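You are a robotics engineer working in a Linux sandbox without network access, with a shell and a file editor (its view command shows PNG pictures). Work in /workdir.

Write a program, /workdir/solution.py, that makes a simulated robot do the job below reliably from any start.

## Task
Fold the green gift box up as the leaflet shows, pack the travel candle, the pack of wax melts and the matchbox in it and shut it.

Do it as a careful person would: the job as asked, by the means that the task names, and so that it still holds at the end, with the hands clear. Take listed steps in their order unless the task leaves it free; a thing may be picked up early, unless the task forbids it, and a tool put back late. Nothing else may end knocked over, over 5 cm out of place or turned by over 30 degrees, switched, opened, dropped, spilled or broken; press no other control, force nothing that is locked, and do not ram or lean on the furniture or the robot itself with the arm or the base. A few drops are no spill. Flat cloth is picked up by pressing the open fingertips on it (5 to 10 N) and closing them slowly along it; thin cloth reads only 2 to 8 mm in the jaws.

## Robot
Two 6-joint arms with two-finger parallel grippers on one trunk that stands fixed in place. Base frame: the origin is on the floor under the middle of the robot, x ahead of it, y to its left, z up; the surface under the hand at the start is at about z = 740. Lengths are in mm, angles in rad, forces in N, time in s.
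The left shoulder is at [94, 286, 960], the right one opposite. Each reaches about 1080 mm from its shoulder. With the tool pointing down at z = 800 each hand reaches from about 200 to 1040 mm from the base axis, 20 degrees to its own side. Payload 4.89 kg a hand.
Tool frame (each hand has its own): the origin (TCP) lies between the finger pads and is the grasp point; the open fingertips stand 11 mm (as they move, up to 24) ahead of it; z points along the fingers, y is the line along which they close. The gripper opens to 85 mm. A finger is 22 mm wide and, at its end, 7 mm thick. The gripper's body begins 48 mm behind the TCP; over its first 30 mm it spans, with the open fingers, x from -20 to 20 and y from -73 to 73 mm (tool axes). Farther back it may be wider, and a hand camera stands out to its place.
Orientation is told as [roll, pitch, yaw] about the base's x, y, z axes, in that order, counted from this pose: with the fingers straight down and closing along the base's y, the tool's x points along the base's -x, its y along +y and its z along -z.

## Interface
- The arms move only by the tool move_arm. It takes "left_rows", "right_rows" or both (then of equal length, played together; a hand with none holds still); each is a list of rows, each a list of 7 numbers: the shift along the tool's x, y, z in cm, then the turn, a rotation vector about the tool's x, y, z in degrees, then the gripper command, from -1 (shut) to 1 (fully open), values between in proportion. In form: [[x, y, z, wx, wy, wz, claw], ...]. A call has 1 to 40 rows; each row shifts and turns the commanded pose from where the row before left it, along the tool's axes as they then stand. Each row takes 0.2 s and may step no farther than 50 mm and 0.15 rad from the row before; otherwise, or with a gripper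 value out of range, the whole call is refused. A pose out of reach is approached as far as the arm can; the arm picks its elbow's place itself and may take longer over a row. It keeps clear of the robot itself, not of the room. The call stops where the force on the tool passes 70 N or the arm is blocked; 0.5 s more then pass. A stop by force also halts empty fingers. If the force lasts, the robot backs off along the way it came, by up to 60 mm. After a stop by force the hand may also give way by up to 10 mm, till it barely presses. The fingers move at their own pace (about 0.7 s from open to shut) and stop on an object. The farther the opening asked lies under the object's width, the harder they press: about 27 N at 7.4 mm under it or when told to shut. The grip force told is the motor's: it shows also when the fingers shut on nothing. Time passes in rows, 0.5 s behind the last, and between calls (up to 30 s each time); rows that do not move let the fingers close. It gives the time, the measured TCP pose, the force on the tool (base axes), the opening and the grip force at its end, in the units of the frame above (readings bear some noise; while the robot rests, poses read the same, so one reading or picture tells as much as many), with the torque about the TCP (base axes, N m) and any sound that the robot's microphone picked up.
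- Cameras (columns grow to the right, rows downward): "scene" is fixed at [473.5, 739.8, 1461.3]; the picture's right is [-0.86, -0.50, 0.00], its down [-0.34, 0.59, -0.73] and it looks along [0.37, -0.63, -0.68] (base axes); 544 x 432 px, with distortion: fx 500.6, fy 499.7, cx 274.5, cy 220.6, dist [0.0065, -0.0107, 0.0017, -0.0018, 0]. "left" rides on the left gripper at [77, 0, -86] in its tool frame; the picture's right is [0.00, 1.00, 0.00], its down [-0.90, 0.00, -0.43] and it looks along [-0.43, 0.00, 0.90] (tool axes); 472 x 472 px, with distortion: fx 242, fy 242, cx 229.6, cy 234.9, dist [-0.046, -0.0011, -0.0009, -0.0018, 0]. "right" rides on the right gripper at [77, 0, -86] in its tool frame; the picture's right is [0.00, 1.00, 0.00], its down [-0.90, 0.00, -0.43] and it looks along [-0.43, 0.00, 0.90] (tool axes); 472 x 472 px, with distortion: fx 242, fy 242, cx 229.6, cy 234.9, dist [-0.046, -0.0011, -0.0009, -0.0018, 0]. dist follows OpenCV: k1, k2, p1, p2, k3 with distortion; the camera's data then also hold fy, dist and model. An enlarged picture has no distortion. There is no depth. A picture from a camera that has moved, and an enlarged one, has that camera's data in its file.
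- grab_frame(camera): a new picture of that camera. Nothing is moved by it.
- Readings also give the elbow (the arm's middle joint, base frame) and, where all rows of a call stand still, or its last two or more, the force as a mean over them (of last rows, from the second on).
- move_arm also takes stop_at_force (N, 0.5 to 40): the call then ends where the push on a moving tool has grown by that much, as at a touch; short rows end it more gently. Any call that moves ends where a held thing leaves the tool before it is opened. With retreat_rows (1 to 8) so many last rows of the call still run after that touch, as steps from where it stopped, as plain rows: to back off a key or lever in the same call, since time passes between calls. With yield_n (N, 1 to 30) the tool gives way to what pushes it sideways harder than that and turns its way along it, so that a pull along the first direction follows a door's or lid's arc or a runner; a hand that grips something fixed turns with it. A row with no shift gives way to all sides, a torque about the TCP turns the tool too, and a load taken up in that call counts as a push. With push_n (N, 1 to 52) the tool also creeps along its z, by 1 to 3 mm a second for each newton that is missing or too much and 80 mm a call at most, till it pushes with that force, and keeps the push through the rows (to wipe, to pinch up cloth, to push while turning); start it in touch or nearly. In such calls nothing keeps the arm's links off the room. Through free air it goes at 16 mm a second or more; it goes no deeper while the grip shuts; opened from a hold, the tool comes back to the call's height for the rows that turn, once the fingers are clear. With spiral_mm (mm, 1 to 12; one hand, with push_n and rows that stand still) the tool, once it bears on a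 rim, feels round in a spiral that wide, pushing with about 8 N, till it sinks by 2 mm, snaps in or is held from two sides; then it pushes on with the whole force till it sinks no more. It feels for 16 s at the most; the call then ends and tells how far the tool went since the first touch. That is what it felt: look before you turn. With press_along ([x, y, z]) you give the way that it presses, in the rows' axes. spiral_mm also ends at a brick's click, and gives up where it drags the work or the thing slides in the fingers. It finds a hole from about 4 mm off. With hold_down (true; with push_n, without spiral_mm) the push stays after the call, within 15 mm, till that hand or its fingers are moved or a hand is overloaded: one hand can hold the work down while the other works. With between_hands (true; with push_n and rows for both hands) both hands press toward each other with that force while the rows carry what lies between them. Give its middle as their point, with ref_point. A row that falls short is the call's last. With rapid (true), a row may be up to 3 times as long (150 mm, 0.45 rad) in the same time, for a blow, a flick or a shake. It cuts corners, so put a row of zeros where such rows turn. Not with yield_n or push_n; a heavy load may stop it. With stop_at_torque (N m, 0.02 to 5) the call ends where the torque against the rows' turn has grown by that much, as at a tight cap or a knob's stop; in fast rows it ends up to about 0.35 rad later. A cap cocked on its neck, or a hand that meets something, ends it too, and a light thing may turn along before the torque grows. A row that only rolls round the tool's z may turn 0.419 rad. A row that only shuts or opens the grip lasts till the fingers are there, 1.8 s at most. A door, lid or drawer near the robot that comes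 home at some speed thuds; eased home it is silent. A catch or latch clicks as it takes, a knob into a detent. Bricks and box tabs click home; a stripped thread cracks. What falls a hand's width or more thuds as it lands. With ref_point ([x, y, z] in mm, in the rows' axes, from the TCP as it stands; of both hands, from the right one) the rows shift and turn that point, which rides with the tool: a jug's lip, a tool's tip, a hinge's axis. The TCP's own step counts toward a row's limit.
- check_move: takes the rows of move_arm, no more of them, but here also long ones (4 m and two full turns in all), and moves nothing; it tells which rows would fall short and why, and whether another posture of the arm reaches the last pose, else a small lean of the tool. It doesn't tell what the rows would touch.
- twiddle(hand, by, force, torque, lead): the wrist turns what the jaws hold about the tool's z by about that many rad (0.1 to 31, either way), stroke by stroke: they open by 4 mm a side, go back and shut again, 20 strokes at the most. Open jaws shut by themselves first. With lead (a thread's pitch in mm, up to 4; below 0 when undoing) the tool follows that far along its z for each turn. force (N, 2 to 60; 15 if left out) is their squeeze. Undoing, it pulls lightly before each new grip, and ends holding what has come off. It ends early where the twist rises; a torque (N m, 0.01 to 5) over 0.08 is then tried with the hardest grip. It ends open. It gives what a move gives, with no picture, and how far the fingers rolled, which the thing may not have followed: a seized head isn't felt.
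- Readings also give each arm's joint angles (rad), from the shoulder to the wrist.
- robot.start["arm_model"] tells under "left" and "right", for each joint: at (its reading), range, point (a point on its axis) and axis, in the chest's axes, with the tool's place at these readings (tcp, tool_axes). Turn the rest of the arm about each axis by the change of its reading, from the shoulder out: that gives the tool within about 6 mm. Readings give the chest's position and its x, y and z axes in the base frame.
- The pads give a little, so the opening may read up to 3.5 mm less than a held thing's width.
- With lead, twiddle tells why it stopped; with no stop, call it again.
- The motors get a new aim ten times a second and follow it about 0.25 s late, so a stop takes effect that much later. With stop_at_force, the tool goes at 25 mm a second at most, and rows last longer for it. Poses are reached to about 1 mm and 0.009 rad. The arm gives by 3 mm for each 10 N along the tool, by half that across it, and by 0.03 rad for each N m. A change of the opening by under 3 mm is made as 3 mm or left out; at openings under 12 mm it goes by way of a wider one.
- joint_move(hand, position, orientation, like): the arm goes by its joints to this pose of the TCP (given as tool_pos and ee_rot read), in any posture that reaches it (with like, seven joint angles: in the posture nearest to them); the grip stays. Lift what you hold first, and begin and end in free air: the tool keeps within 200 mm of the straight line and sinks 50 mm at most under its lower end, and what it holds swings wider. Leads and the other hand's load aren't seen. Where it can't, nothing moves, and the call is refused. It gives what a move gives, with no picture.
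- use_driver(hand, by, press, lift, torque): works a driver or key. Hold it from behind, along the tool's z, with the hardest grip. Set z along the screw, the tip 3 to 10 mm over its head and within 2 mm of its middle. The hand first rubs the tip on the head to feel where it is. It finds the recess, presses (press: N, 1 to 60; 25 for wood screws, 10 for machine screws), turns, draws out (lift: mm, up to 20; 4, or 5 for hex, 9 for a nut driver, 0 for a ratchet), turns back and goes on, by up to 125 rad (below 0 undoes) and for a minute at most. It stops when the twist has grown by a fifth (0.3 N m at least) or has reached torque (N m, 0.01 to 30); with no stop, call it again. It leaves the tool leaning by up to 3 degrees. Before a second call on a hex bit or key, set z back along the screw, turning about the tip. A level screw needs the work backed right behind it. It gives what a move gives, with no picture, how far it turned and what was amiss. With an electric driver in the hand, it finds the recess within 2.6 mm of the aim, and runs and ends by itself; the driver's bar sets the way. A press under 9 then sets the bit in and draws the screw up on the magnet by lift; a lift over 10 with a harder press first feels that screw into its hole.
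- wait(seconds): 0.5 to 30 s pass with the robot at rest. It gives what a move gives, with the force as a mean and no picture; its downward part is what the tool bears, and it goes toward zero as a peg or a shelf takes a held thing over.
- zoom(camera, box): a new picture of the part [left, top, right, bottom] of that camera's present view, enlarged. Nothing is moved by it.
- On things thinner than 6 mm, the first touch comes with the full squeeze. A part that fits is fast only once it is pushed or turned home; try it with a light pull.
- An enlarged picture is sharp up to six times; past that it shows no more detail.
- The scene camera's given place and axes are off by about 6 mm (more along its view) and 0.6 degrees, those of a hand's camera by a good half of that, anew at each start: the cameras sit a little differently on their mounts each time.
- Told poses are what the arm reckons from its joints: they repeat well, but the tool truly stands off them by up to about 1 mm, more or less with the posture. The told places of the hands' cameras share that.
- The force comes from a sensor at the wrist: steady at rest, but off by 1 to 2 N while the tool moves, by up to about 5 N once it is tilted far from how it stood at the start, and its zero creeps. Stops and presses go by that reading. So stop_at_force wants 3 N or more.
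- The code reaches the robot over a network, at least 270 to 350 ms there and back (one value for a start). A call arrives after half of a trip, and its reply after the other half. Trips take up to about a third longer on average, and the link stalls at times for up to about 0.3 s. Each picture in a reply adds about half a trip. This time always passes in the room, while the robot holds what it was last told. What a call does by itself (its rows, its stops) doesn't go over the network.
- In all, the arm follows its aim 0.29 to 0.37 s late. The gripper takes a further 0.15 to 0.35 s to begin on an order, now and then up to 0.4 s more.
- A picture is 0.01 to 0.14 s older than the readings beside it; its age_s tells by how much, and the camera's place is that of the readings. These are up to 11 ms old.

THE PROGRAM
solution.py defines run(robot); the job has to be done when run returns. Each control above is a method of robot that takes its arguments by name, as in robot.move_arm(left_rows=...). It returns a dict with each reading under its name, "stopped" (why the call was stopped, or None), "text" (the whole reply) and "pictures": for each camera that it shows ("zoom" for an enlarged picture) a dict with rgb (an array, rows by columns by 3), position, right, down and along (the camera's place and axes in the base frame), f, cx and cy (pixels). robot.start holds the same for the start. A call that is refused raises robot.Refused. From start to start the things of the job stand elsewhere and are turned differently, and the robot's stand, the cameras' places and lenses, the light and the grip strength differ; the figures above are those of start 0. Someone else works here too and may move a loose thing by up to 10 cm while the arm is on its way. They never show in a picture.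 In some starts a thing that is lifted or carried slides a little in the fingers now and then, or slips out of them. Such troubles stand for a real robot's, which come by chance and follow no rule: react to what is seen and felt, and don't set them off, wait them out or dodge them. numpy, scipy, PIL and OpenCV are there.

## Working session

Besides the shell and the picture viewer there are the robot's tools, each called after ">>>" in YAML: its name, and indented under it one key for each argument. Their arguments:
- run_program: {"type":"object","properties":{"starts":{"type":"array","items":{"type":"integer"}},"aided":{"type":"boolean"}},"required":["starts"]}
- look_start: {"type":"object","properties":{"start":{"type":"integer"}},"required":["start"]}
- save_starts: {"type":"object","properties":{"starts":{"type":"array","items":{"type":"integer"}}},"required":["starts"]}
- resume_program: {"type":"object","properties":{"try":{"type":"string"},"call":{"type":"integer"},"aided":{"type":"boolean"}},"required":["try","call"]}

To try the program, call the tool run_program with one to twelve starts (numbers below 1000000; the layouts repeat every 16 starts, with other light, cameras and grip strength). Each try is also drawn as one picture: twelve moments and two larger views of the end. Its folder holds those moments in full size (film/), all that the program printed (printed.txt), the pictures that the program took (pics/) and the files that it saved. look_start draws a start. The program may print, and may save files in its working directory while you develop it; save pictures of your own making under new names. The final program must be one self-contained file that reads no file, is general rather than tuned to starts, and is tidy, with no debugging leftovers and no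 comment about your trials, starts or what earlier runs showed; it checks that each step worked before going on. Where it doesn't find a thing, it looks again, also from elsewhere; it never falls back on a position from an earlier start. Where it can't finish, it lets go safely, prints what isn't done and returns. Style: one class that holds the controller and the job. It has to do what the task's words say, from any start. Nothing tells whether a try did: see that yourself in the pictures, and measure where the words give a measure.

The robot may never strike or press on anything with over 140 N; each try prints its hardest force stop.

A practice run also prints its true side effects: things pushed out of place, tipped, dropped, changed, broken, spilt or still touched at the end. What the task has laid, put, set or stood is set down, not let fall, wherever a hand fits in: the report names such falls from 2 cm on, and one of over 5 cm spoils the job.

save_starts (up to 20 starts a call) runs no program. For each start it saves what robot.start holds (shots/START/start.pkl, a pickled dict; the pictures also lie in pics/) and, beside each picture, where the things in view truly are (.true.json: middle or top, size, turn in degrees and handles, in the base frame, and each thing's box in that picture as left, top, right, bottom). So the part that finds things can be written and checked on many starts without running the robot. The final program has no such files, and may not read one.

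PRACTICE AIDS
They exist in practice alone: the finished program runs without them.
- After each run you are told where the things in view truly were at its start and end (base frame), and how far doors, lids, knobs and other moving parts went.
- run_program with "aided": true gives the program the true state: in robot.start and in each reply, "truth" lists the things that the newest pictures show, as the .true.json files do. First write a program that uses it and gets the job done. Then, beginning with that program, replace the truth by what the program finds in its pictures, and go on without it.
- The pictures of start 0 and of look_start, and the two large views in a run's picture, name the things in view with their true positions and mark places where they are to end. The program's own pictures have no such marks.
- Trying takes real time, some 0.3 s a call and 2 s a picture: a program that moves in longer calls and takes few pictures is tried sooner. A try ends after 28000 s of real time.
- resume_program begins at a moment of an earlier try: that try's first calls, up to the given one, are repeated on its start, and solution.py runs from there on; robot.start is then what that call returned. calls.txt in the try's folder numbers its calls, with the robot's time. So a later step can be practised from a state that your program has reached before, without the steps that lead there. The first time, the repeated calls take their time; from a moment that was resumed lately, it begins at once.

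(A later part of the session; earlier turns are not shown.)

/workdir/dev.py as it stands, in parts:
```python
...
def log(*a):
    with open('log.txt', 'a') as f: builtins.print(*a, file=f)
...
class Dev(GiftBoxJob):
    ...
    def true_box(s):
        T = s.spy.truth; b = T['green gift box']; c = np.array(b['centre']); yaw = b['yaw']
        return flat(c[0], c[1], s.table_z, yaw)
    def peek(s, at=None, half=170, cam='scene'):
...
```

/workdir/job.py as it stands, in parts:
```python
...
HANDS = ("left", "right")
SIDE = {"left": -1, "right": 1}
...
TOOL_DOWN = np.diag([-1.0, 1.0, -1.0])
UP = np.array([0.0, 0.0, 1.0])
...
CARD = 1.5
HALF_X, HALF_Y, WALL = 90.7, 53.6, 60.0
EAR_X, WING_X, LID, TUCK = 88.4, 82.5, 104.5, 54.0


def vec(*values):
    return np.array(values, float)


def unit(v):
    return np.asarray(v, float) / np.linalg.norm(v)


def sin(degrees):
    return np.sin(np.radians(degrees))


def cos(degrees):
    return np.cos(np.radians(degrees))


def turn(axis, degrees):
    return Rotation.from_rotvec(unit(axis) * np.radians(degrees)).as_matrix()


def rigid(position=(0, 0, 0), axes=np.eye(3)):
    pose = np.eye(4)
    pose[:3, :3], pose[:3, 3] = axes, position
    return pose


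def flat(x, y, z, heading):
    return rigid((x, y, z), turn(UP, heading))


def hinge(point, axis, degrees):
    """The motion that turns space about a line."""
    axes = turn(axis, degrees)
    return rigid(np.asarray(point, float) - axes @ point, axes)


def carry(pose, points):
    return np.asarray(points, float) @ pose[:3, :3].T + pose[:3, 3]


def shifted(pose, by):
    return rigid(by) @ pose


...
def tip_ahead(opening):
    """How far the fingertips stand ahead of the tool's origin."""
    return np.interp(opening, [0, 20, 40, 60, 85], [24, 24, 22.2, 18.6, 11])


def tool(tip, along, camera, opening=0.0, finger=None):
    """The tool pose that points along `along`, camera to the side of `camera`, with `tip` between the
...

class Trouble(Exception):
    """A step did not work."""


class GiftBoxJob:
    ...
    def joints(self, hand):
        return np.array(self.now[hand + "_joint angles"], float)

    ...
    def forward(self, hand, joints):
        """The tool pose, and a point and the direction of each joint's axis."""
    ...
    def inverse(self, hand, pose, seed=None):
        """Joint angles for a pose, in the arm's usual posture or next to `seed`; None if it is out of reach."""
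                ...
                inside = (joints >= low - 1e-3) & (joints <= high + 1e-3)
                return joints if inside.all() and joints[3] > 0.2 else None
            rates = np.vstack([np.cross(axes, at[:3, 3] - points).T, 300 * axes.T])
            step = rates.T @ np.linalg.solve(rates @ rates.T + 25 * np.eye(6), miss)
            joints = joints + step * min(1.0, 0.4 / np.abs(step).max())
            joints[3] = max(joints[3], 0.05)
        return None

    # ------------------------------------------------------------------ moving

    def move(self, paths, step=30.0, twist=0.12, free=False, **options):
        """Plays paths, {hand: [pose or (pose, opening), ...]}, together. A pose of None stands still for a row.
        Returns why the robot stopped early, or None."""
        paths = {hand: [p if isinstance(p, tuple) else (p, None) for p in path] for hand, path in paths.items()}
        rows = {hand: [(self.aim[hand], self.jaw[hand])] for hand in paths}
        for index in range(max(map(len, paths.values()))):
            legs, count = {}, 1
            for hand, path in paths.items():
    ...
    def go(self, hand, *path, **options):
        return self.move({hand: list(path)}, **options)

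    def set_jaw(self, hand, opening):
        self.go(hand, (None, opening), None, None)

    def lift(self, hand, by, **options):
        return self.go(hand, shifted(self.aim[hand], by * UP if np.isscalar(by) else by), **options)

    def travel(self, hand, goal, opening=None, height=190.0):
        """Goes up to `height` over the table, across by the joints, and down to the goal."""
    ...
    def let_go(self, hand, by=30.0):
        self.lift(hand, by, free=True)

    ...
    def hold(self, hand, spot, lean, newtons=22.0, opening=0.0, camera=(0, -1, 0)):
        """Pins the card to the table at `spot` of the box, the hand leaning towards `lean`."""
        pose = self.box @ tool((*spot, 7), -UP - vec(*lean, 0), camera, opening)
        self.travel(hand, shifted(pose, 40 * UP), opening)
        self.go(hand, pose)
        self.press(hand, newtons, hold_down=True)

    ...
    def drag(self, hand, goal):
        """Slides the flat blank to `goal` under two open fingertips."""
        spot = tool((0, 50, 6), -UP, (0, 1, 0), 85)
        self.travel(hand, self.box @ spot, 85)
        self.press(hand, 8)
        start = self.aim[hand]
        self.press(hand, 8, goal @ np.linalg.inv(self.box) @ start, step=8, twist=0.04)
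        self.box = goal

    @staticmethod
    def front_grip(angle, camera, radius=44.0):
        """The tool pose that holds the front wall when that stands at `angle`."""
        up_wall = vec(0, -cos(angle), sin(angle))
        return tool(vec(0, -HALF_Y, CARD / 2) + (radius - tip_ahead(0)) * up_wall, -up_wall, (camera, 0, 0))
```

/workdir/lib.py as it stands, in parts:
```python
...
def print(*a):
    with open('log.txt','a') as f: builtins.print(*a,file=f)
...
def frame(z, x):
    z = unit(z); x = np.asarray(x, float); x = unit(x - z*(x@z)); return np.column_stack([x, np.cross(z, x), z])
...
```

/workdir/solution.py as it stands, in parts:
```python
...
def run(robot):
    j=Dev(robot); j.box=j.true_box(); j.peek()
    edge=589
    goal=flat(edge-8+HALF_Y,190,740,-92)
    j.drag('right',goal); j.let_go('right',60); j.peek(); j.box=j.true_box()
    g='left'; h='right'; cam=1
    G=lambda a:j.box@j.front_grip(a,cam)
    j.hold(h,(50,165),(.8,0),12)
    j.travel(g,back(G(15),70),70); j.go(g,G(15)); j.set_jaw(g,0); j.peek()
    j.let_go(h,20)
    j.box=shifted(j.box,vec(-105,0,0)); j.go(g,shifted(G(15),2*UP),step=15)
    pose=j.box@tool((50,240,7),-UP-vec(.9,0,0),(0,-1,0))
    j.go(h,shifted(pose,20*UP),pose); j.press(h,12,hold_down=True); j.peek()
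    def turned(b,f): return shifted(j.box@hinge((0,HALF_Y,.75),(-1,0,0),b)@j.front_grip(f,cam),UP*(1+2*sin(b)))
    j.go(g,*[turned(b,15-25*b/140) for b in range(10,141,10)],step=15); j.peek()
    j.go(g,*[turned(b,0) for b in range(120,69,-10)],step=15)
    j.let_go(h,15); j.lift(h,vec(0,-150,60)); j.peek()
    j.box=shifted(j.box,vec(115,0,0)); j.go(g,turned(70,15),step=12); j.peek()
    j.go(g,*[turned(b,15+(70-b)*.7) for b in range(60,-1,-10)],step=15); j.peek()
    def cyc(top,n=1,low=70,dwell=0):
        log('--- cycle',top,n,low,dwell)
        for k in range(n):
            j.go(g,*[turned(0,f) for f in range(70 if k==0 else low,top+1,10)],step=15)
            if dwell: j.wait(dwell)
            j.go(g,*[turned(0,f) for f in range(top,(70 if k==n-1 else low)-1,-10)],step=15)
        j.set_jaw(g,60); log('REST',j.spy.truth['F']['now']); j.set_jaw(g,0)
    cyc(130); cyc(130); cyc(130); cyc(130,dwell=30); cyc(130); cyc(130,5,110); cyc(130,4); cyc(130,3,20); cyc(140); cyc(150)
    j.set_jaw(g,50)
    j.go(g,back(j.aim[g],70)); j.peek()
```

```bash
cd /workdir && ./lg | awk '/cycle/{c=1} !c || /cycle|REST|F=1[0-9][0-9]|reach|state|STOP/' | awk '!s[substr($0,5)]++'
```

```text
/workdir/runs/014_start0
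[1] peek<run box@723,197,741,-80,0 matchbox@899,-40,748,-161,0 melts@807,-87,749,-152,0 candle@932,410,753,-36,0
[2] peek<run 
```

```bash
cd /workdir && python3 - <<'E'
import pickle,numpy as np
from job import *
np.set_printoptions(precision=2,suppress=True,linewidth=200)
s=pickle.load(open('shots/0/start.pkl','rb'))
print(s.keys())
for h in HANDS:
    for k,v in s['arm_model'][h].items(): print(h,k,np.round(v,2).tolist())
for i in range(16):
    s=pickle.load(open(f'shots/{i}/start.pkl','rb')); print(i,s['chest position'],s['chest axes'][0],s['left_tool_pos'],s['right_tool_pos'],np.round(s['pictures']['scene']['position']))
E
```

```text
dict_keys(['stopped', 'text', 'clock', 'left_tool_pos', 'left_ee_rot', 'left_ft_force', 'left_moment', 'left_opening', 'left_grasp_force', 'left_joint angles', 'left_elbow', 'right_tool_pos', 'right_ee_rot', 'right_ft_force', 'right_moment', 'right_opening', 'right_grasp_force', 'right_joint angles', 'right_elbow', 'chest position', 'chest axes', 'pictures', 'arm_model'])
left at [-0.25, -0.07, 0.0, 2.01, 1.94, 1.57, -0.25]
left range [[-2.97, 2.97], [-1.66, 1.95], [0.0, 0.0], [0.03, 2.86], [-1.15, 4.76], [-2.97, 2.97], [-3.05, 3.05]]
left point [[60.0, 420.0, 0.0], [94.4, 286.4, 0.0], [94.4, 286.4, 0.0], [32.2, 405.6, 423.9], [386.2, 496.8, 282.5], [417.9, 373.9, 282.5], [514.7, 398.8, 182.5]]
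left axis [[0.0, 0.0, -1.0], [-0.25, 0.97, 0.0], [0.0, 0.0, 0.0], [-0.25, 0.97, 0.0], [0.25, -0.97, 0.0], [0.97, 0.25, 0.0], [0.0, 0.0, 1.0]]Traceback (most recent call last):
  File "<stdin>", line 7, in <module>
    return _wrapfunc(a, 'round', decimals=decimals, out=out)
    return _wrapit(obj, method, *args, **kwds)
    result = getattr(arr, method)(*args, **kwds)
numpy._core._exceptions._UFuncOutputCastingError: Cannot cast ufunc 'multiply' output from dtype('float64') to dtype('bool') with casting rule 'same_kind'
```

View /workdir/runs/013_start0/film.png

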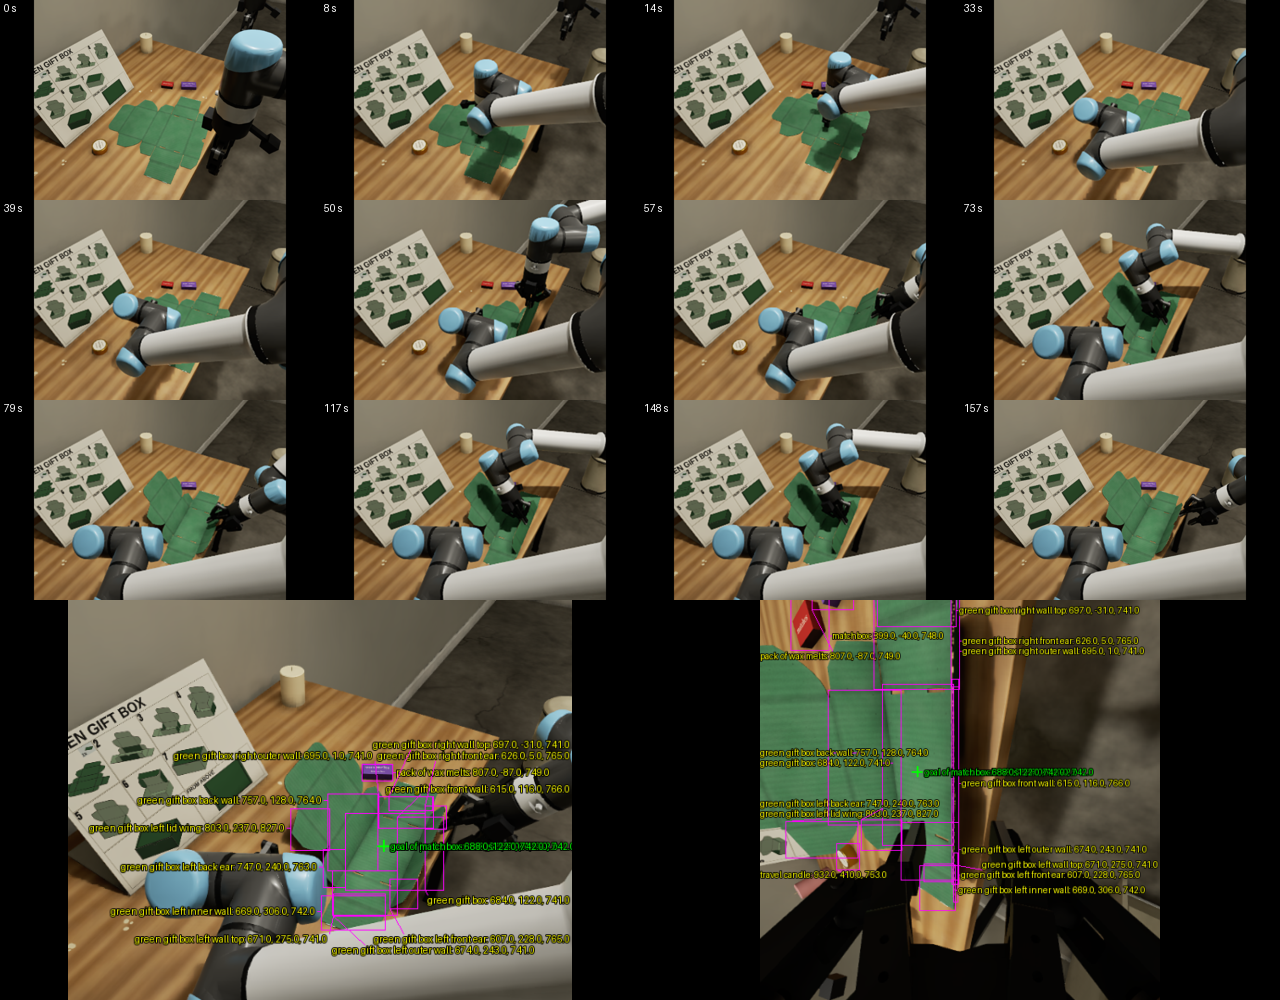

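```bash
cd /workdir && python3 - <<'E'
s=open('/workdir/job.py').read()
s=s.replace('''    # ------------------------------------------------------------------ moving
''','''    def bulk(self, hand, joints):
        """Balls that enclose the arm and the hand's body: rows of x, y, z and radius."""
        pose, points, axes = self.forward(hand, joints)
        across = unit(points[4] - points[5])
        wrist, inner_elbow = carry(pose, (0, 0, -242)), points[3] + 131 * across
        links = [(points[1], points[3], 60, 6), (points[3], inner_elbow, 62, 3), (inner_elbow, points[4], 46, 9),
                 (points[4] + 15 * across, points[5], 44, 4), (points[5], wrist, 44, 3),
                 (carry(pose, (0, 0, -275)), carry(pose, (0, 0, -95)), 42, 6),
                 (carry(pose, (0, -50, -60)), carry(pose, (0, 50, -60)), 22, 4),
                 (carry(pose, (-38, 0, -102)), carry(pose, (78, 0, -100)), 24, 3)]
        return np.vstack([np.linspace([*a, radius], [*b, radius], count) for a, b, radius, count in links])

    # ------------------------------------------------------------------ moving
''')
open('/workdir/job.py','w').write(s)
E
cat > fake.py <<'E'
"""kinematic dry run:  python3 fake.py [start] [try call]"""
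import sys, os, pickle, json
from job import *
np.set_printoptions(precision=1, suppress=True, linewidth=200)
class Fake:
    class Refused(Exception): pass
    fake = True
    def __init__(s, n, state=None):
        s.start = pickle.load(open(f'/workdir/shots/{n}/start.pkl', 'rb'))
        T = {}
        for c in ('scene', 'left', 'right'):
            for t in json.load(open(f'/workdir/shots/{n}/pics/000_{c}.true.json'))['things']: T[t['name']] = t
        s.start['truth'] = list(T.values())
        if state: s.start.update(state)
        s.k = GiftBoxJob(s); s.cmd = {h: s.k.pose(h) for h in HANDS}; s.q = {h: s.k.joints(h) for h in HANDS}; s.op = dict(s.k.jaw); s.n = 0; s.t = 0
        s.edge = {8: (unit((1,-1,0)), 283), 13: (unit((1,-1,0)), 594), 14: (unit((1,-1,0)), 566)}.get(n, (vec(1,0,0), 585))
    def reply(s, text=''):
        s.n += 1; s.t += .9
        r = dict(s.start, stopped=None, text=text, truth=[])
        for h in HANDS:
            r[h+'_tool_pos'] = s.cmd[h][:3, 3].tolist(); r[h+'_ee_rot'] = Rotation.from_matrix(s.cmd[h][:3, :3]@TOOL_DOWN).as_euler('xyz').tolist()
            r[h+'_joint angles'] = s.q[h].tolist(); r[h+'_opening'] = s.op[h]
        return r
    def move_arm(s, **kw):
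        rows = {h: kw[h+'_rows'] for h in HANDS if h+'_rows' in kw}; bad = {}
        for i in range(len(next(iter(rows.values())))):
            s.t += .2
            for h, R in rows.items():
                r = np.array(R[i]); assert np.linalg.norm(r[:3]) <= 5.0 and np.linalg.norm(r[3:6]) <= 8.59, r
                s.cmd[h] = s.cmd[h]@rigid(r[:3]*10, Rotation.from_rotvec(np.radians(r[3:6])).as_matrix()); s.op[h] = (r[6]+1)*42.5
                q = s.k.inverse(h, s.cmd[h], s.q[h])
                if q is None: bad.setdefault(h+' unreachable', (i, s.cmd[h][:3, 3].round(), s.q[h].round(2))); continue
                if np.abs(q-s.q[h]).max() > .6: bad.setdefault(h+' jump', (i, s.q[h].round(1), q.round(1)))
                s.q[h] = q
            B = {h: s.k.bulk(h, s.q[h]) for h in HANDS}
            for h in rows:
                b = B[h]; out = np.maximum(0, s.edge[1]-b[:, :3]@s.edge[0]); c = np.hypot(out, np.maximum(0, b[:, 2]-740))-b[:, 3]
                if c.min() < min(8, bad.get(h+' table', (9,))[0]): bad[h+' table'] = (round(c.min()), i, int(c.argmin()))
            d = np.linalg.norm(B['left'][:, None, :3]-B['right'][None, :, :3], axis=2)-B['left'][:, None, 3]-B['right'][None, :, 3]
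            if d.min() < min(15, bad.get('arms', (99,))[0]): bad['arms'] = (round(d.min()), i, *map(int, np.unravel_index(d.argmin(), d.shape)))
        if 'push_n' in kw:
            for h in rows: s.cmd[h][2, 3] = s.cmd[h][2, 3]
        if bad:
            fr = sys._getframe(1); names = []
            while fr: names.append(f'{fr.f_code.co_name}:{fr.f_lineno}'); fr = fr.f_back
            print(s.n+1, [n for n in names if n.split(':')[0] not in ('call', 'send', 'move', 'go', '<module>')][:3], bad)
        r = s.reply()
        if 'push_n' in kw:
            for h in rows: s.cmd[h][2, 3] -= 5
        return r
    def wait(s, seconds): return s.reply()
    def grab_frame(s, camera): return dict(s.reply(), pictures=s.start['pictures'])
    def zoom(s, camera, box): return dict(s.reply(), pictures={'zoom': s.start['pictures'][camera]})
if __name__ == '__main__':
    import runpy
    n = int(sys.argv[1]) if len(sys.argv) > 1 else 0
    os.chdir('/tmp'); open('log.txt', 'w')
    f = Fake(n); runpy.run_path('/workdir/solution.py')['run'](f); print('dry run done', f.n, 'calls', round(f.t), 's')
E
python3 - <<'E'
s=open('/workdir/dev.py').read()
s=s.replace("        T = s.spy.truth; b =","        if getattr(s.spy._r, '__class__').__name__ == 'Fake' and s.box is not None: return s.box\n        T = s.spy.truth; b =")
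open('/workdir/dev.py','w').write(s)
s=open('/workdir/solution.py').read()
s=s.replace("j.drag('right',goal); j.let_go('right',60)","j.drag('left',goal); j.let_go('left',60); j.travel('left',j.box@tool((-30,-200,120),(0,.5,-1),(1,0,0)))").replace("190,740","150,740")
open('/workdir/solution.py','w').write(s)
E
python3 fake.py
```

```text
13 ['travel:252', 'run:12'] {'left unreachable': (15, array([471., 156., 770.]), array([0.5, 1.1, 0. , 2.4, 4.8, 2. , 1.7]))}
14 ['run:12'] {'left unreachable': (0, array([494., 155., 764.]), array([0.5, 1.1, 0. , 2.4, 4.8, 2. , 1.7]))}
18 ['run:14'] {'left unreachable': (2, array([499., 153., 753.]), array([0.5, 1.2, 0. , 2.2, 4.7, 2. , 1.7]))}
22 ['run:18'] {'left unreachable': (0, array([435., 153., 766.]), array([0.5, 1.2, 0. , 2.2, 4.7, 2. , 1.7]))}
87 ['cyc:26', 'run:30'] {'left table': (-12, 16, 31)}
88 ['cyc:28', 'run:30'] {'left table': (-12, 0, 31)}
dry run done 93 calls 240 s
```

```bash
cd /workdir && sed -i 's/G(15)/G(30)/g; s/15-25\*b/30-40*b/; s/; cyc(150)//' solution.py && python3 fake.py
```

```text
dry run done 89 calls 228 s
```

>>> run_program:
  starts: [0]
  aided: true

```text
start 0: the program ran to its end; ended at 276 s after 89 calls; force stops 0; side effects: none; picture: runs/015_start0/film.png
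truly, at the start (base frame, mm): green gift box middle [723.0, 197.0, 741.0], turned -80.0 degrees; travel candle middle [932.0, 410.0, 753.0], turned -36.0 degrees; green gift box inside top [727.0, 198.0, 742.0], turned -80.0 degrees; pack of wax melts middle [807.0, -87.0, 749.0], turned -152.0 degrees; matchbox middle [899.0, -40.0, 748.0], turned -161.0 degrees; green gift box left front ear middle [624.0, 293.0, 741.0], turned to -0.0 degrees (shut 90.0, open 0.0); green gift box left inner wall middle [692.0, 379.0, 741.0], turned to 0.0 degrees (shut 90.0, open 0.0); green gift box left wall top middle [697.0, 348.0, 741.0], turned to 0.0 degrees (shut 90.0, open 0.0); green gift box left outer wall middle [703.0, 316.0, 741.0], turned to -0.0 degrees (shut 90.0, open 0.0); green gift box front wall middle [641.0, 183.0, 741.0], turned to 0.0 degrees (shut 90.0, open 0.0); green gift box right inner wall middle [754.0, 14.0, 741.0], turned to 0.0 degrees (shut 90.0, open 0.0); green gift box left back ear middle [785.0, 321.0, 741.0], turned to 0.0 degrees (shut 90.0, open 0.0); green gift box right front ear middle [661.0, 73.0, 741.0], turned to -0.0 degrees (shut 90.0, open 0.0); green gift box right wall top middle [749.0, 46.0, 741.0], turned to 0.0 degrees (shut 90.0, open 0.0); green gift box right outer wall middle [743.0, 78.0, 741.0], turned to -0.0 degrees (shut 90.0, open 0.0); green gift box back wall middle [805.0, 211.0, 741.0], turned to -0.0 degrees (shut 90.0, open 0.0)
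truly, at the end (base frame, mm): green gift box middle [654.0, 157.0, 759.0], turned -87.0 degrees; travel candle middle [932.0, 410.0, 753.0], turned -36.0 degrees; green gift box inside top [658.0, 157.0, 759.0], turned -87.0 degrees; pack of wax melts middle [807.0, -87.0, 749.0], turned -152.0 degrees; matchbox middle [899.0, -40.0, 748.0], turned -161.0 degrees; green gift box front wall middle [596.0, 154.0, 806.0], turned to 56.7 degrees (shut 90.0, open 0.0); green gift box left front ear middle [590.0, 266.0, 805.0], turned to 0.0 degrees (shut 90.0, open 0.0); green gift box right front ear middle [603.0, 42.0, 805.0], turned to 0.0 degrees (shut 90.0, open 0.0); green gift box right lid wing middle [822.0, 62.0, 749.0], turned to 0.1 degrees (shut 90.0, open 0.0); green gift box right back ear middle [738.0, 50.0, 741.0], turned to 0.2 degrees (shut 90.0, open 0.0); green gift box right inner wall middle [664.0, -28.0, 760.0], turned to -0.0 degrees (shut 90.0, open 0.0); green gift box right wall top middle [662.0, 4.0, 759.0], turned to -0.0 degrees (shut 90.0, open 0.0); green gift box right outer wall middle [660.0, 36.0, 759.0], turned to 0.3 degrees (shut 90.0, open 0.0); green gift box left outer wall middle [647.0, 278.0, 759.0], turned to 0.3 degrees (shut 90.0, open 0.0); green gift box left wall top middle [645.0, 310.0, 759.0], turned to -0.0 degrees (shut 90.0, open 0.0); green gift box back wall middle [734.0, 162.0, 741.0], turned to 19.9 degrees (shut 90.0, open 0.0)
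truly, parts that move: green gift box left front ear turns from 90 (shut) to 0 (open) degrees: -0 at the start, -0 to -0 on the way, 0 at the end; green gift box left inner wall turns from 90 (shut) to 0 (open) degrees: 0 at the start, 0 to 0 on the way, 0 at the end; green gift box left wall top turns from 90 (shut) to 0 (open) degrees: 0 at the start, 0 to 0 on the way, -0 at the end; green gift box left outer wall turns from 90 (shut) to 0 (open) degrees: -0 at the start, -0.1 to 0.3 on the way, 0.3 at the end; green gift box front wall turns from 90 (shut) to 0 (open) degrees: 0 at the start, 0 to 129.9 on the way, 56.7 at the end; green gift box right inner wall turns from 90 (shut) to 0 (open) degrees: 0 at the start, 0 to 0 on the way, -0 at the end; green gift box left back ear turns from 90 (shut) to 0 (open) degrees: 0 at the start, 0 to 0.1 on the way, 0.1 at the end; green gift box right front ear turns from 90 (shut) to 0 (open) degrees: -0 at the start, -0 to -0 on the way, 0 at the end
```

```bash
cd /workdir && ./lg | awk '/cycle/{c=1} !c || /cycle|REST|F=1[0-9][0-9]|reach|state|STOP/' | cut -c1-170
```

```text
/workdir/runs/015_start0
[1] peek<run box@723,197,741,-80,0 matchbox@899,-40,748,-161,0 melts@807,-87,749,-152,0 candle@932,410,753,-36,0
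[2] peek<run 
[3] travel<drag L 
[4] press<drag L F=[-3.1  0.5 10. ] 
    left off by [0. 0. 5.] 0.2deg
[5] press<drag L F=[1.7 1.8 8.8] box@650,158,741,-87,0
    left off by [0. 0. 5.] 0.6deg
[6] lift<let_go L 
[7] travel<run L 
[8] travel<run L 
[9] peek<run 
[10] travel<hold R 
[11] hold<run R 
[12] press<hold R F=[-5.5 -4.7 14.7] 
    right off by [0. 0. 5.] 0.3deg
[13] travel<run L 
[14] run<_run_code L 
[15] set_jaw<run L o=1.9 F=29
[16] peek<run 
   state F=29
[17] lift<let_go R 
[18] run<_run_code L o=1.9 !left hand out of reach, approached as far as the arm can: row 7 (row 7: the arm would meet the robot's body; short by 9.0 mm and 0.0 rad) box@
[19] run<_run_code R 
[20] press<run R F=[-5.6 -4.2 14. ] 
    right off by [0. 0. 5.] 0.3deg
[21] peek<run 
   state F=29
[22] run<_run_code L o=1.9 !left hand out of reach, approached as far as the arm can: row 1 (row 1: the arm would meet the robot's body; short by 15.0 mm and 0.07 rad) 
[23] peek<run 
   state F=29
[24] run<_run_code L F=[ 6.   0.2 -4.2] o=1.9 B=13 F=33 LID=18 TUCK=7 box@607,162,810,-86,37
[25] lift<let_go R B=24 F=28 LID=14 TUCK=2 box@602,162,808,-87,42
[26] lift<run R 
[27] peek<run 
   state B=24 F=28
[28] run<_run_code L o=1.9 B=34 F=35 box@711,162,802,-87,50
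[29] peek<run 
   state B=34 F=35
[30] run<_run_code L o=1.9 B=22 F=64 box@660,159,741,-87,0
[31] peek<run 
   state B=22 F=64
--- cycle 130 1 70 0
[32] cyc<run L o=1.9 F=130
REST 66.6
--- cycle 130 1 70 0
[36] cyc<run L o=1.9 F=124 box@667,160,747,-87,6
REST 63.5
--- cycle 130 1 70 0
[40] cyc<run L F=[-3.1 -1.4  9.4] o=1.9 F=119 box@671,159,750,-87,10
REST 60.7
--- cycle 130 1 70 30
[44] cyc<run L F=[-4.5 -0.6 14.4] o=1.9 F=116 box@671,159,752,-87,12
REST 60.3
--- cycle 130 1 70 0
[49] cyc<run L F=[-5.3 -1.9 14.8] o=1.9 F=116 box@671,159,752,-87,12
REST 60.1
--- cycle 130 5 110 0
[53] cyc<run L F=[-5.2 -1.9 14.6] o=1.9 F=116 box@671,159,752,-87,12
[55] cyc<run L F=[-3.7 -0.6 11. ] o=1.9 F=118 box@671,159,751,-87,11
[57] cyc<run L F=[-2.5 -1.6  8.5] o=1.9 F=118 box@671,158,750,-87,10
[59] cyc<run L F=[-1.7 -1.9  6. ] o=1.9 F=119 box@671,159,750,-87,10
[60] cyc<run L o=1.9 F=100 box@665,159,751,-87,11
[61] cyc<run L F=[ 0.9 -0.8  4.5] o=1.9 F=120 box@671,159,750,-87,10
REST 59.6
--- cycle 130 4 70 0
[65] cyc<run L F=[-4.9 -0.3 13.4] o=1.9 F=116 box@672,158,752,-87,12
[67] cyc<run L F=[-1.3 -1.3  5.7] o=1.9 F=118 box@671,159,751,-87,11
[69] cyc<run L o=1.9 F=120 box@671,158,750,-87,10
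[71] cyc<run L o=1.9 F=120 box@671,158,750,-87,10
REST 59.8
--- cycle 130 3 20 0
[75] cyc<run L F=[-1.2 -0.8 11. ] o=1.9 F=116 box@672,158,752,-87,12
[77] cyc<run L o=1.9 F=119 box@671,158,751,-87,11
[79] cyc<run L o=1.9 F=120 box@670,158,750,-87,10
REST 58.8
--- cycle 140 1 70 0
[83] cyc<run L F=[-7.3 -1.2 31.9] o=2.3 F=120 box@675,157,755,-87,15
REST 57.8
   state B=20 F=57
```

```bash
cd /workdir && ./lg | sed -n '/^\[31\]/,/^\[44\]/p' | cut -c1-170; grep -n "^3[0-9]" runs/015_start0/calls.txt | cut -c1-200 | head; ls runs/015_start0 runs/015_start0/pics
```

```text
[31] peek<run 
   state B=22 F=64
--- cycle 130 1 70 0
[32] cyc<run L o=1.9 F=130
[33] cyc<run L o=1.9 F=70
[34] set_jaw<cyc L B=20 F=67 box@662,159,755,-87,15
REST 66.6
[35] set_jaw<cyc L o=1.9 F=64 box@655,159,747,-87,7
--- cycle 130 1 70 0
[36] cyc<run L o=1.9 F=124 box@667,160,747,-87,6
[37] cyc<run L o=1.9 F=63 box@655,159,747,-87,7
[38] set_jaw<cyc L box@657,159,757,-87,17
REST 63.5
[39] set_jaw<cyc L o=1.9 F=60 box@653,159,750,-87,10
--- cycle 130 1 70 0
[40] cyc<run L F=[-3.1 -1.4  9.4] o=1.9 F=119 box@671,159,750,-87,10
    left off by [-1.   0.9  3.6] 0.8deg
[41] cyc<run L o=1.9 F=61 box@653,159,750,-87,10
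[42] set_jaw<cyc L box@655,159,758,-87,19
REST 60.7
[43] set_jaw<cyc L o=1.9 box@652,158,751,-87,11
--- cycle 130 1 70 30
[44] cyc<run L F=[-4.5 -0.6 14.4] o=1.9 F=116 box@671,159,752,-87,12
30:30 69.7 s move_arm
31:31 70.0 s zoom
32:32 73.8 s move_arm
33:33 77.4 s move_arm
34:34 79.6 s move_arm
35:35 82.0 s move_arm
36:36 85.6 s move_arm
37:37 89.2 s move_arm
38:38 91.4 s move_arm
39:39 93.8 s move_arm
runs/015_start0:
calls.txt
film
film.png
log.txt
pics
printed.txt
solution.py

runs/015_start0/pics:
000_left.json
000_left.png
000_right.json
000_right.png
000_scene.json
000_scene.png
001_scene.json
001_scene.png
002_zoom.json
002_zoom.png
012_zoom.json
012_zoom.png
021_zoom.json
021_zoom.png
028_zoom.json
028_zoom.png
030_zoom.json
030_zoom.png
035_zoom.json
035_zoom.png
038_zoom.json
038_zoom.png
040_zoom.json
040_zoom.png
117_zoom.json
117_zoom.png
```

```bash
cd /workdir && cat > solution.py <<'E'
import sys; sys.path.insert(0,'/workdir')
from dev import *
import pickle
def back(pose,d): return pose@rigid((0,0,-d))
def run(robot):
    j=Dev(robot); j.box=j.true_box()
    pics=[]
    for y in (330,):
        j.travel('left',tool((450,y,900),(-1,-.55,-.75),(-1,0,1)),85)
        pics.append(j.robot.grab_frame(camera='left')['pictures']['left'])
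    j.travel('left',tool((450,100,1000),(-1,0,-.9),(-1,0,1)),85)
    pics.append(j.robot.grab_frame(camera='left')['pictures']['left'])
    pickle.dump(pics,open('pics.pkl','wb'))
    j.peek()
    edge=589
    goal=flat(edge-8+HALF_Y,150,740,-92)
    j.drag('left',goal); j.let_go('left',60); j.travel('left',j.box@tool((-30,-200,120),(0,.5,-1),(1,0,0))); j.peek(); j.box=j.true_box()
    g='left'; h='right'; cam=1
    G=lambda a:j.box@j.front_grip(a,cam)
    j.hold(h,(50,100),(.8,0),12)
    j.travel(g,back(G(30),70),70); j.go(g,G(30)); j.set_jaw(g,0); j.peek()
    j.let_go(h,20); j.lift(h,vec(0,-250,100))
    def turned(b,f): return shifted(j.box@j.front_grip(f,cam),UP*.5)
    def cyc(top,n=1,low=80,dwell=0):
        log('--- cycle',top,n,low,dwell)
        for k in range(n):
            j.go(g,*[turned(0,f) for f in range(80 if k==0 else low,top+1,10)],step=15)
            for _ in range(dwell): j.wait(30)
            j.go(g,*[turned(0,f) for f in range(top,(80 if k==n-1 else low)-1,-10)],step=15)
        j.set_jaw(g,70); log('REST',j.spy.truth['F']['now']); j.set_jaw(g,0)
    j.go(g,*[turned(0,f) for f in range(30,80,10)],step=15)
    cyc(130); cyc(130); cyc(130,dwell=1); cyc(130,dwell=4); cyc(130,4); cyc(140); cyc(140,dwell=1)
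    j.set_jaw(g,50)
    j.go(g,back(j.aim[g],70)); j.peek()
    for k in range(3): j.wait(30); log('REST',j.spy.truth['F']['now'])
E
python3 fake.py
```

```text
55 ['cyc:27', 'run:32'] {'left table': (8, 12, 31)}
56 ['cyc:29', 'run:32'] {'left table': (8, 0, 31)}
59 ['cyc:27', 'run:32'] {'left table': (8, 12, 31)}
61 ['cyc:29', 'run:32'] {'left table': (8, 0, 31)}
dry run done 69 calls 153 s
```

>>> run_program:
  starts: [0]
  aided: true

```text
start 0: the program ran to its end; ended at 443 s after 69 calls; force stops 0; side effects: none; picture: runs/016_start0/film.png
truly, at the start (base frame, mm): green gift box middle [723.0, 197.0, 741.0], turned -80.0 degrees; travel candle middle [932.0, 410.0, 753.0], turned -36.0 degrees; green gift box inside top [727.0, 198.0, 742.0], turned -80.0 degrees; pack of wax melts middle [807.0, -87.0, 749.0], turned -152.0 degrees; matchbox middle [899.0, -40.0, 748.0], turned -161.0 degrees; green gift box left front ear middle [624.0, 293.0, 741.0], turned to -0.0 degrees (shut 90.0, open 0.0); green gift box left inner wall middle [692.0, 379.0, 741.0], turned to 0.0 degrees (shut 90.0, open 0.0); green gift box left wall top middle [697.0, 348.0, 741.0], turned to 0.0 degrees (shut 90.0, open 0.0); green gift box left outer wall middle [703.0, 316.0, 741.0], turned to -0.0 degrees (shut 90.0, open 0.0); green gift box front wall middle [641.0, 183.0, 741.0], turned to 0.0 degrees (shut 90.0, open 0.0); green gift box right inner wall middle [754.0, 14.0, 741.0], turned to 0.0 degrees (shut 90.0, open 0.0); green gift box left back ear middle [785.0, 321.0, 741.0], turned to 0.0 degrees (shut 90.0, open 0.0); green gift box right front ear middle [661.0, 73.0, 741.0], turned to -0.0 degrees (shut 90.0, open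 0.0); green gift box right wall top middle [749.0, 46.0, 741.0], turned to 0.0 degrees (shut 90.0, open 0.0); green gift box right outer wall middle [743.0, 78.0, 741.0], turned to -0.0 degrees (shut 90.0, open 0.0); green gift box back wall middle [805.0, 211.0, 741.0], turned to -0.0 degrees (shut 90.0, open 0.0)
truly, at the end (base frame, mm): green gift box middle [652.0, 159.0, 741.0], turned -86.0 degrees; travel candle middle [932.0, 410.0, 753.0], turned -36.0 degrees; green gift box inside top [656.0, 159.0, 742.0], turned -86.0 degrees; pack of wax melts middle [807.0, -87.0, 749.0], turned -152.0 degrees; matchbox middle [899.0, -40.0, 748.0], turned -161.0 degrees; green gift box front wall middle [594.0, 154.0, 770.0], turned to 80.2 degrees (shut 90.0, open 0.0); green gift box left front ear middle [586.0, 266.0, 769.0], turned to -1.3 degrees (shut 90.0, open 0.0); green gift box right front ear middle [602.0, 43.0, 769.0], turned to -1.3 degrees (shut 90.0, open 0.0); green gift box left outer wall middle [644.0, 279.0, 741.0], turned to 0.0 degrees (shut 90.0, open 0.0); green gift box right outer wall middle [661.0, 38.0, 741.0], turned to 0.1 degrees (shut 90.0, open 0.0); green gift box back wall middle [736.0, 164.0, 741.0], turned to -0.0 degrees (shut 90.0, open 0.0); green gift box right inner wall middle [665.0, -26.0, 741.0], turned to -0.0 degrees (shut 90.0, open 0.0); green gift box left wall top middle [642.0, 311.0, 741.0], turned to -0.0 degrees (shut 90.0, open 0.0); green gift box right wall top middle [663.0, 6.0, 741.0], turned to -0.0 degrees (shut 90.0, open 0.0); green gift box left back ear middle [726.0, 276.0, 741.0], turned to 0.1 degrees (shut 90.0, open 0.0); green gift box right back ear middle [742.0, 53.0, 741.0], turned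 to 0.1 degrees (shut 90.0, open 0.0)
truly, parts that move: green gift box left front ear turns from 90 (shut) to 0 (open) degrees: -0 at the start, -2.2 to -0 on the way, -1.3 at the end; green gift box left inner wall turns from 90 (shut) to 0 (open) degrees: 0 at the start, 0 to 0 on the way, -0 at the end; green gift box left wall top turns from 90 (shut) to 0 (open) degrees: 0 at the start, 0 to 0 on the way, -0 at the end; green gift box left outer wall turns from 90 (shut) to 0 (open) degrees: -0 at the start, -0 to 0.2 on the way, 0 at the end; green gift box front wall turns from 90 (shut) to 0 (open) degrees: 0 at the start, 0 to 139.4 on the way, 80.2 at the end; green gift box right inner wall turns from 90 (shut) to 0 (open) degrees: 0 at the start, 0 to 0 on the way, -0 at the end; green gift box left back ear turns from 90 (shut) to 0 (open) degrees: 0 at the start, 0 to 0.2 on the way, 0.1 at the end; green gift box right front ear turns from 90 (shut) to 0 (open) degrees: -0 at the start, -2.2 to -0 on the way, -1.3 at the end
```

```bash
cd /workdir && ./lg | awk '/cycle|REST|F=1[0-9][0-9]|reach|STOP/' | cut -c1-170; python3 -c "
import pickle,cv2,numpy as np,glob
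p=pickle.load(open(sorted(glob.glob('runs/*'))[-1]+'/pics.pkl','rb'));cv2.imwrite('/tmp/a.png',np.clip(np.hstack([c['rgb'] for c in p])[:,:,::-1]*1.6,0,255))"
```

```text
--- cycle 130 1 80 0
[24] cyc<run L o=1.9 F=129 box@652,159,742,-86,1
REST 66.7
--- cycle 130 1 80 0
[28] cyc<run L F=[ 1.5 -1.5  4.4] o=1.9 F=130 box@650,159,741,-86,0
REST 70.9
--- cycle 130 1 80 1
[32] cyc<run L o=1.9 F=130
REST 77.0
--- cycle 130 1 80 4
[37] cyc<run L o=1.9 F=130 box@650,159,741,-86,0
REST 77.0
--- cycle 130 4 80 0
[45] cyc<run L o=1.9 F=130 box@649,159,741,-86,0
[47] cyc<run L F=[ 2.1 -1.5  3.5] o=1.9 F=130 box@649,158,741,-87,0
[49] cyc<run L F=[ 1.7 -1.1  3.7] o=1.9 F=130 box@649,158,741,-87,0
[51] cyc<run L F=[ 2.1 -0.4  3.9] o=1.9 F=130 box@649,158,741,-86,0
REST 77.2
--- cycle 140 1 80 0
[55] cyc<run L o=1.9 F=139 box@649,158,741,-86,1
REST 79.8
--- cycle 140 1 80 1
[59] cyc<run L o=1.9 F=139 Lfe=-2 Rfe=-2 box@649,158,742,-86,1
REST 80.2
REST 80.2
REST 80.2
REST 80.2[ WARN:0@0.032] global loadsave.cpp:1063 imwrite_ Unsupported depth image for selected encoder is fallbacked to CV_8U.
```

View /tmp/a.png

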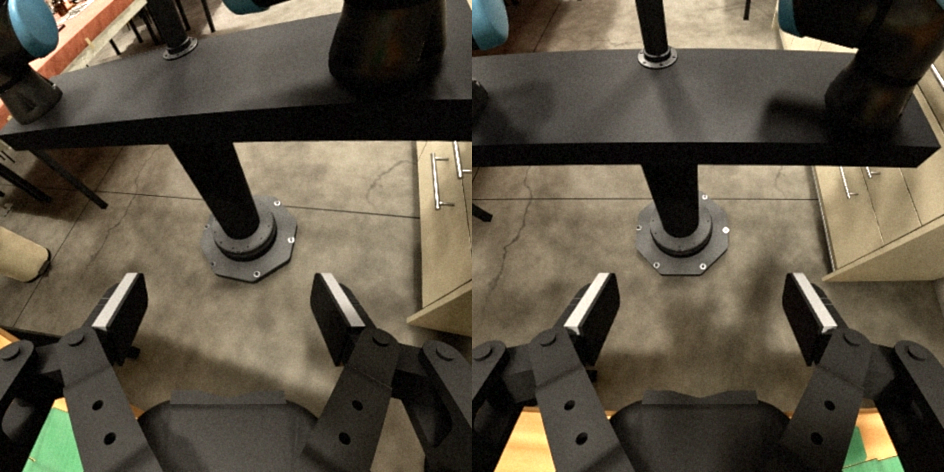

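```bash
cd /workdir && python3 - <<'E'
import pickle,numpy as np
p=pickle.load(open('runs/016_start0/pics.pkl','rb'))
def ray(c,u,v):
    x=(u-c['cx'])/c['f'];y=(v-c['cy'])/c['f'];r2=x*x+y*y;g=1+.046*r2
    return c['along']+g*x*c['right']+g*y*c['down']
for c,pts in ((p[1],[(190,143),(190,50),(468,148),(20,143)]),(p[0],[(200,122),(2,134),(460,104)])):
    for u,v in pts:
        d=ray(c,u,v);print((c['position']+d*(797.5-c['position'][2])/d[2]).round())
c=p[1];d=ray(c,190,164);print(c['position']+d*(165-c['position'][0])/d[0])
E
```

```text
[168.  28. 798.]
[-107.    9.  798.]
[170. 538. 798.]
[ 161. -288.  798.]
[187. 162. 798.]
[ 167. -492.  798.]
[177. 497. 798.]
[165.          19.16388646 736.5568027 ]
```

```bash
cd /workdir && python3 - <<'E'
s=open('/workdir/job.py').read()
s=s.replace('''EAR_X, WING_X, LID, TUCK = 88.4, 82.5, 104.5, 54.0
''','''EAR_X, WING_X, LID, TUCK, RIM = 88.4, 82.5, 104.5, 55.0, 4.7
LID_Y = HALF_Y + WALL
TUCK_Y = LID_Y + LID


def both_halves(half):
    return half + [(-x, y) for x, y in reversed(half)]


def strip(x0, y0, x1, y1):
    return [(x0, -y0), (x1, -y1), (x1, y1), (x0, y0)]


# The panels of the flat blank: the panel each hangs on, a point on its crease, the way it points, its outline.
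EAR = [(EAR_X, 56.5), (133, 56.5), (137, 60), (137, 97.5), (113.5, 111.5), (EAR_X, 112.5)]
PANELS = {
    "floor": (None, (0, 0), (0, 1), both_halves([(HALF_X, -HALF_Y), (HALF_X, HALF_Y)])),
    "front": ("floor", (0, -HALF_Y), (0, -1), both_halves([(EAR_X, -HALF_Y), (EAR_X, -113), (10, -113), (7, -105)])),
    "back": ("floor", (0, HALF_Y), (0, 1), both_halves([(EAR_X, HALF_Y), (EAR_X, LID_Y)])),
    "lid": ("back", (0, LID_Y), (0, 1), both_halves([(83.5, LID_Y), (83.5, TUCK_Y)])),
    "tuck": ("lid", (0, TUCK_Y), (0, 1), both_halves([(78.5, TUCK_Y), (78.5, 252), (76, 262), (68, 270.5), (57, 273.5)])),
}
for _hand, _side in SIDE.items():
    for _name, _parent, _crease, _outline in [
            ("front ear", "front", EAR_X, [(x, -y) for x, y in EAR]), ("back ear", "back", EAR_X, EAR),
            ("outer", "floor", HALF_X, strip(HALF_X, 54.5, 150.8, 54.5)),
            ("rim", _hand + " outer", 150.8, strip(150.8, 54.5, 155.5, 52)),
            ("inner", _hand + " rim", 155.5, strip(155.5, 51.5, 215, 48.5)),
            ("wing", "lid", WING_X, [(WING_X, 114.5), (95, 118), (105, 123.5), (122, 141), (135.5, 159), (135.5, 195),
                                     (WING_X, 214)])]:
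        PANELS[f"{_hand} {_name}"] = _parent, (_side * _crease, 0), (_side, 0), [(_side * x, y) for x, y in _outline]
''')
s=s.replace('''class Trouble(Exception):''','''def touching(panel, spot, along, camera, opening=0.0, finger=None):
    """The tool pose whose fingertip touches the outer face of a panel at `spot` (as on the flat blank)."""
    pose = tool((0, 0, 0), along, camera, opening)
    ways = (-1, 1) if finger is None else (np.sign(pose[:3, 1] @ finger),)
    corners = carry(pose, [(x * sx, way * (opening / 2 + y), tip_ahead(opening) - z) for way in ways for sx in (-1, 1)
                           for x, y, z in ((11, 0, 0), (11, 5.8, 0), (7, 13, 6.5))])
    inward = panel[:3, 2]
    depth = corners @ inward
    weights = np.exp((depth - depth.max()) / 2.5)
    contact = weights @ corners / weights.sum()
    contact += inward * (depth.max() - contact @ inward)
    return shifted(pose, carry(panel, (*spot, 0)) - contact)


def folded(name, angles):
    """Where a panel of the flat blank goes when the creases stand at `angles`."""
    parent, crease, (dx, dy), _ = PANELS[name]
    if parent is None:
        return np.eye(4)
    return folded(parent, angles) @ hinge((*crease, CARD / 2), (dy, -dx, 0), angles.get(name, 0.0))


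class Trouble(Exception):''')
i=s.index('    @staticmethod\n    def front_grip')
s=s[:i]+'''    @staticmethod
    def front_grip(hand, angle=90.0, tipped=0.0):
        """The pose of a hand that holds the front wall at `angle`, with the floor `tipped` about its back crease."""
        side = SIDE[hand]
        grip = tool((35 * side, -HALF_Y - 23, CARD / 2), (-side * sin(25), cos(25), 0), (side, 0, 0))
        return hinge((0, HALF_Y, CARD / 2), (-1, 0, 0), tipped) @ folded("front", {"front": angle}) @ grip

    @staticmethod
    def ear_path(hand, wall):
        """Fingertip poses that sweep an ear round, by the ear's angle."""
        side, way = SIDE[hand], {"front": -1, "back": 1}[wall]
        name, path = f"{hand} {wall} ear", {}
        for angle in range(-20, 161, 15):
            if wall == "back":
                stand, lean = np.interp(angle, [90, 160], [80, 68]), np.interp(angle, [0, 70, 160], [0.35, -0.1, -0.45])
                out = np.interp(angle, [60, 160], [0.9, 0.55])
            else:
                stand, lean, out = 90, np.interp(angle, [0, 160], [0.2, -0.25]), 0.45
            panel = folded(name, {wall: stand, name: angle})
            path[angle] = touching(panel, (side * (EAR_X + 35), way * (HALF_Y + 27)),
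                                   (-side * out, -way * lean, -1), (side, 0, 0))
        return path
'''
open('/workdir/job.py','w').write(s)
s=open('/workdir/fake.py').read()
s=s.replace("            d = np.linalg.norm(B['left']","""                b = b[9:]; c = np.hypot(np.maximum(0, b[:, 0]-175), np.maximum(0, b[:, 2]-798))-b[:, 3]
                if c.min() < min(8, bad.get(h+' beam', (9,))[0]): bad[h+' beam'] = (round(c.min()), i, int(c.argmin())+9)
            d = np.linalg.norm(B['left']""")
open('/workdir/fake.py','w').write(s)
E
cat > geo.py <<'E'
"""dev: clearance of the hand model to the panels"""
from job import *
np.set_printoptions(precision=1, suppress=True, linewidth=200)
def samples(name, step=2.5):
    o = np.array(PANELS[name][3], 'f4'); lo, hi = o.min(0), o.max(0)
    P = [(x, y) for x in np.arange(lo[0], hi[0], step*2) for y in np.arange(lo[1], hi[1], step*2) if cv2.pointPolygonTest(o, (float(x), float(y)), False) >= 0]
    for a, b in zip(o, np.roll(o, -1, 0)): P += list(np.linspace(a, b, int(np.linalg.norm(a-b)/step)+2))
    P = np.array(P); return np.c_[P, np.full(len(P), CARD/2)]
S = {n: samples(n) for n in PANELS}
def boxd(P, lo, hi):
    d = np.maximum(np.array(lo)-P, P-np.array(hi)); return np.linalg.norm(np.maximum(d, 0), axis=1)+np.minimum(d.max(1), 0)
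def hand_dist(pose, op, P):
    Q = carry(np.linalg.inv(pose), P); t = tip_ahead(op); h = op/2; A = Q.copy(); A[:, 1] = np.abs(A[:, 1])
    parts = {'pad': boxd(A, (-11, h, t-37.5), (11, h+5.8, t)), 'backing': boxd(A, (-7, h+5, t-42), (7, h+13, t-6.5))}
    a, b = vec(h+13, t-46), vec(57+op*.14, -66); L = b-a; s = np.clip((A[:, 1:]-a)@L/(L@L), 0, 1)
    dl = np.linalg.norm(A[:, 1:]-a-s[:, None]*L, axis=1)-7; dx = np.abs(A[:, 0])-19
    parts['link'] = np.hypot(np.maximum(dl, 0), np.maximum(dx, 0))+np.minimum(np.maximum(dl, dx), 0)
    parts['palm'] = boxd(A, (-20, -50, -90), (20, 45, -48))
    r = np.hypot(Q[:, 0], Q[:, 1])-40; dz = np.maximum(Q[:, 2]+83, -315-Q[:, 2]); parts['body'] = np.hypot(np.maximum(r, 0), np.maximum(dz, 0))+np.minimum(np.maximum(r, dz), 0)
    parts['cam'] = boxd(Q, (30, -13, -117), (97, 13, -83)); parts['block'] = boxd(Q, (-55, -17, -120), (-30, 17, -83))
    k = min(parts, key=lambda k: parts[k].min()); return parts[k].min(), k
TABLE = np.array([(x, y, 0) for x in range(-400, 401, 5) for y in range(-400, 401, 5)], float)
def report(tag, pose, op, angles, near=8, skip=(), frame=np.eye(4)):
    out = []
    for n in PANELS:
        if n in skip: continue
        d, k = hand_dist(pose, op, carry(frame@folded(n, angles), S[n]))
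        if d < near: out.append(f'{n}:{k} {d:.0f}')
    d, k = hand_dist(pose, op, TABLE)
    if d < near: out.append(f'table:{k} {d:.0f}')
    print(tag, ' | '.join(out))
E
python3 - <<'E'
from geo import *
J=GiftBoxJob
for a,p in J.ear_path('right','back').items(): report(f'back {a}',p,0,{'front':90,'back':np.interp(a,[90,160],[80,68]),'right back ear':max(a,0)},12)
for a,p in J.ear_path('right','front').items(): report(f'front {a}',p,0,{'front':90,'back':80,'right back ear':88,'right front ear':max(a,0)},12)
for a in (90,130,140,145): report(f'grip {a}',J.front_grip('left',a),0,{'front':a,'back':78},15,skip=['front'])
report('grip',J.front_grip('left',90),30,{'front':90,'back':78,'left front ear':92},15,skip=['front'])
E
```

```text
back -20 right wing:palm 11 | table:pad 12
back -5 right back ear:backing 4 | table:pad 12
back 10 right back ear:backing 1 | table:pad 11
back 25 right back ear:backing 2 | right outer:pad 12 | table:pad 12
back 40 right back ear:backing 1
back 55 right back ear:pad 1
back 70 right back ear:pad 2 | right wing:palm 10
back 85 right back ear:pad 2 | right wing:link 2
back 100 right back ear:pad 1 | right wing:link 6
back 115 right back ear:pad 2 | right wing:link 11
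back 130 right back ear:pad 1
back 145 right back ear:pad 2
back 160 back:pad 10 | right back ear:pad 1
front -20 
front -5 right front ear:backing 5
front 10 right front ear:backing 1
front 25 right front ear:backing 1
front 40 right front ear:backing 1
front 55 right front ear:pad 2
front 70 right front ear:pad 2
front 85 right front ear:pad 2
front 100 right front ear:pad 2
front 115 right front ear:pad 2
front 130 right front ear:pad 2 | right back ear:link 8
front 145 right front ear:backing 2 | right back ear:link 5
front 160 front:link 9 | right front ear:backing 1 | right back ear:link 3
grip 90 
grip 130 floor:pad 10 | back:link -3 | lid:body -8 | tuck:body 2 | left back ear:link 2 | left wing:body -27 | table:pad 11
grip 140 floor:backing 7 | back:body -8 | lid:body -24 | tuck:body 12 | left back ear:body -7 | left outer:link 12 | left wing:body -38 | table:backing 8
grip 145 floor:link 3 | back:body -14 | lid:body -29 | left back ear:body -16 | left outer:link 4 | left wing:body -38 | table:link 3
grip left front ear:link 14
```

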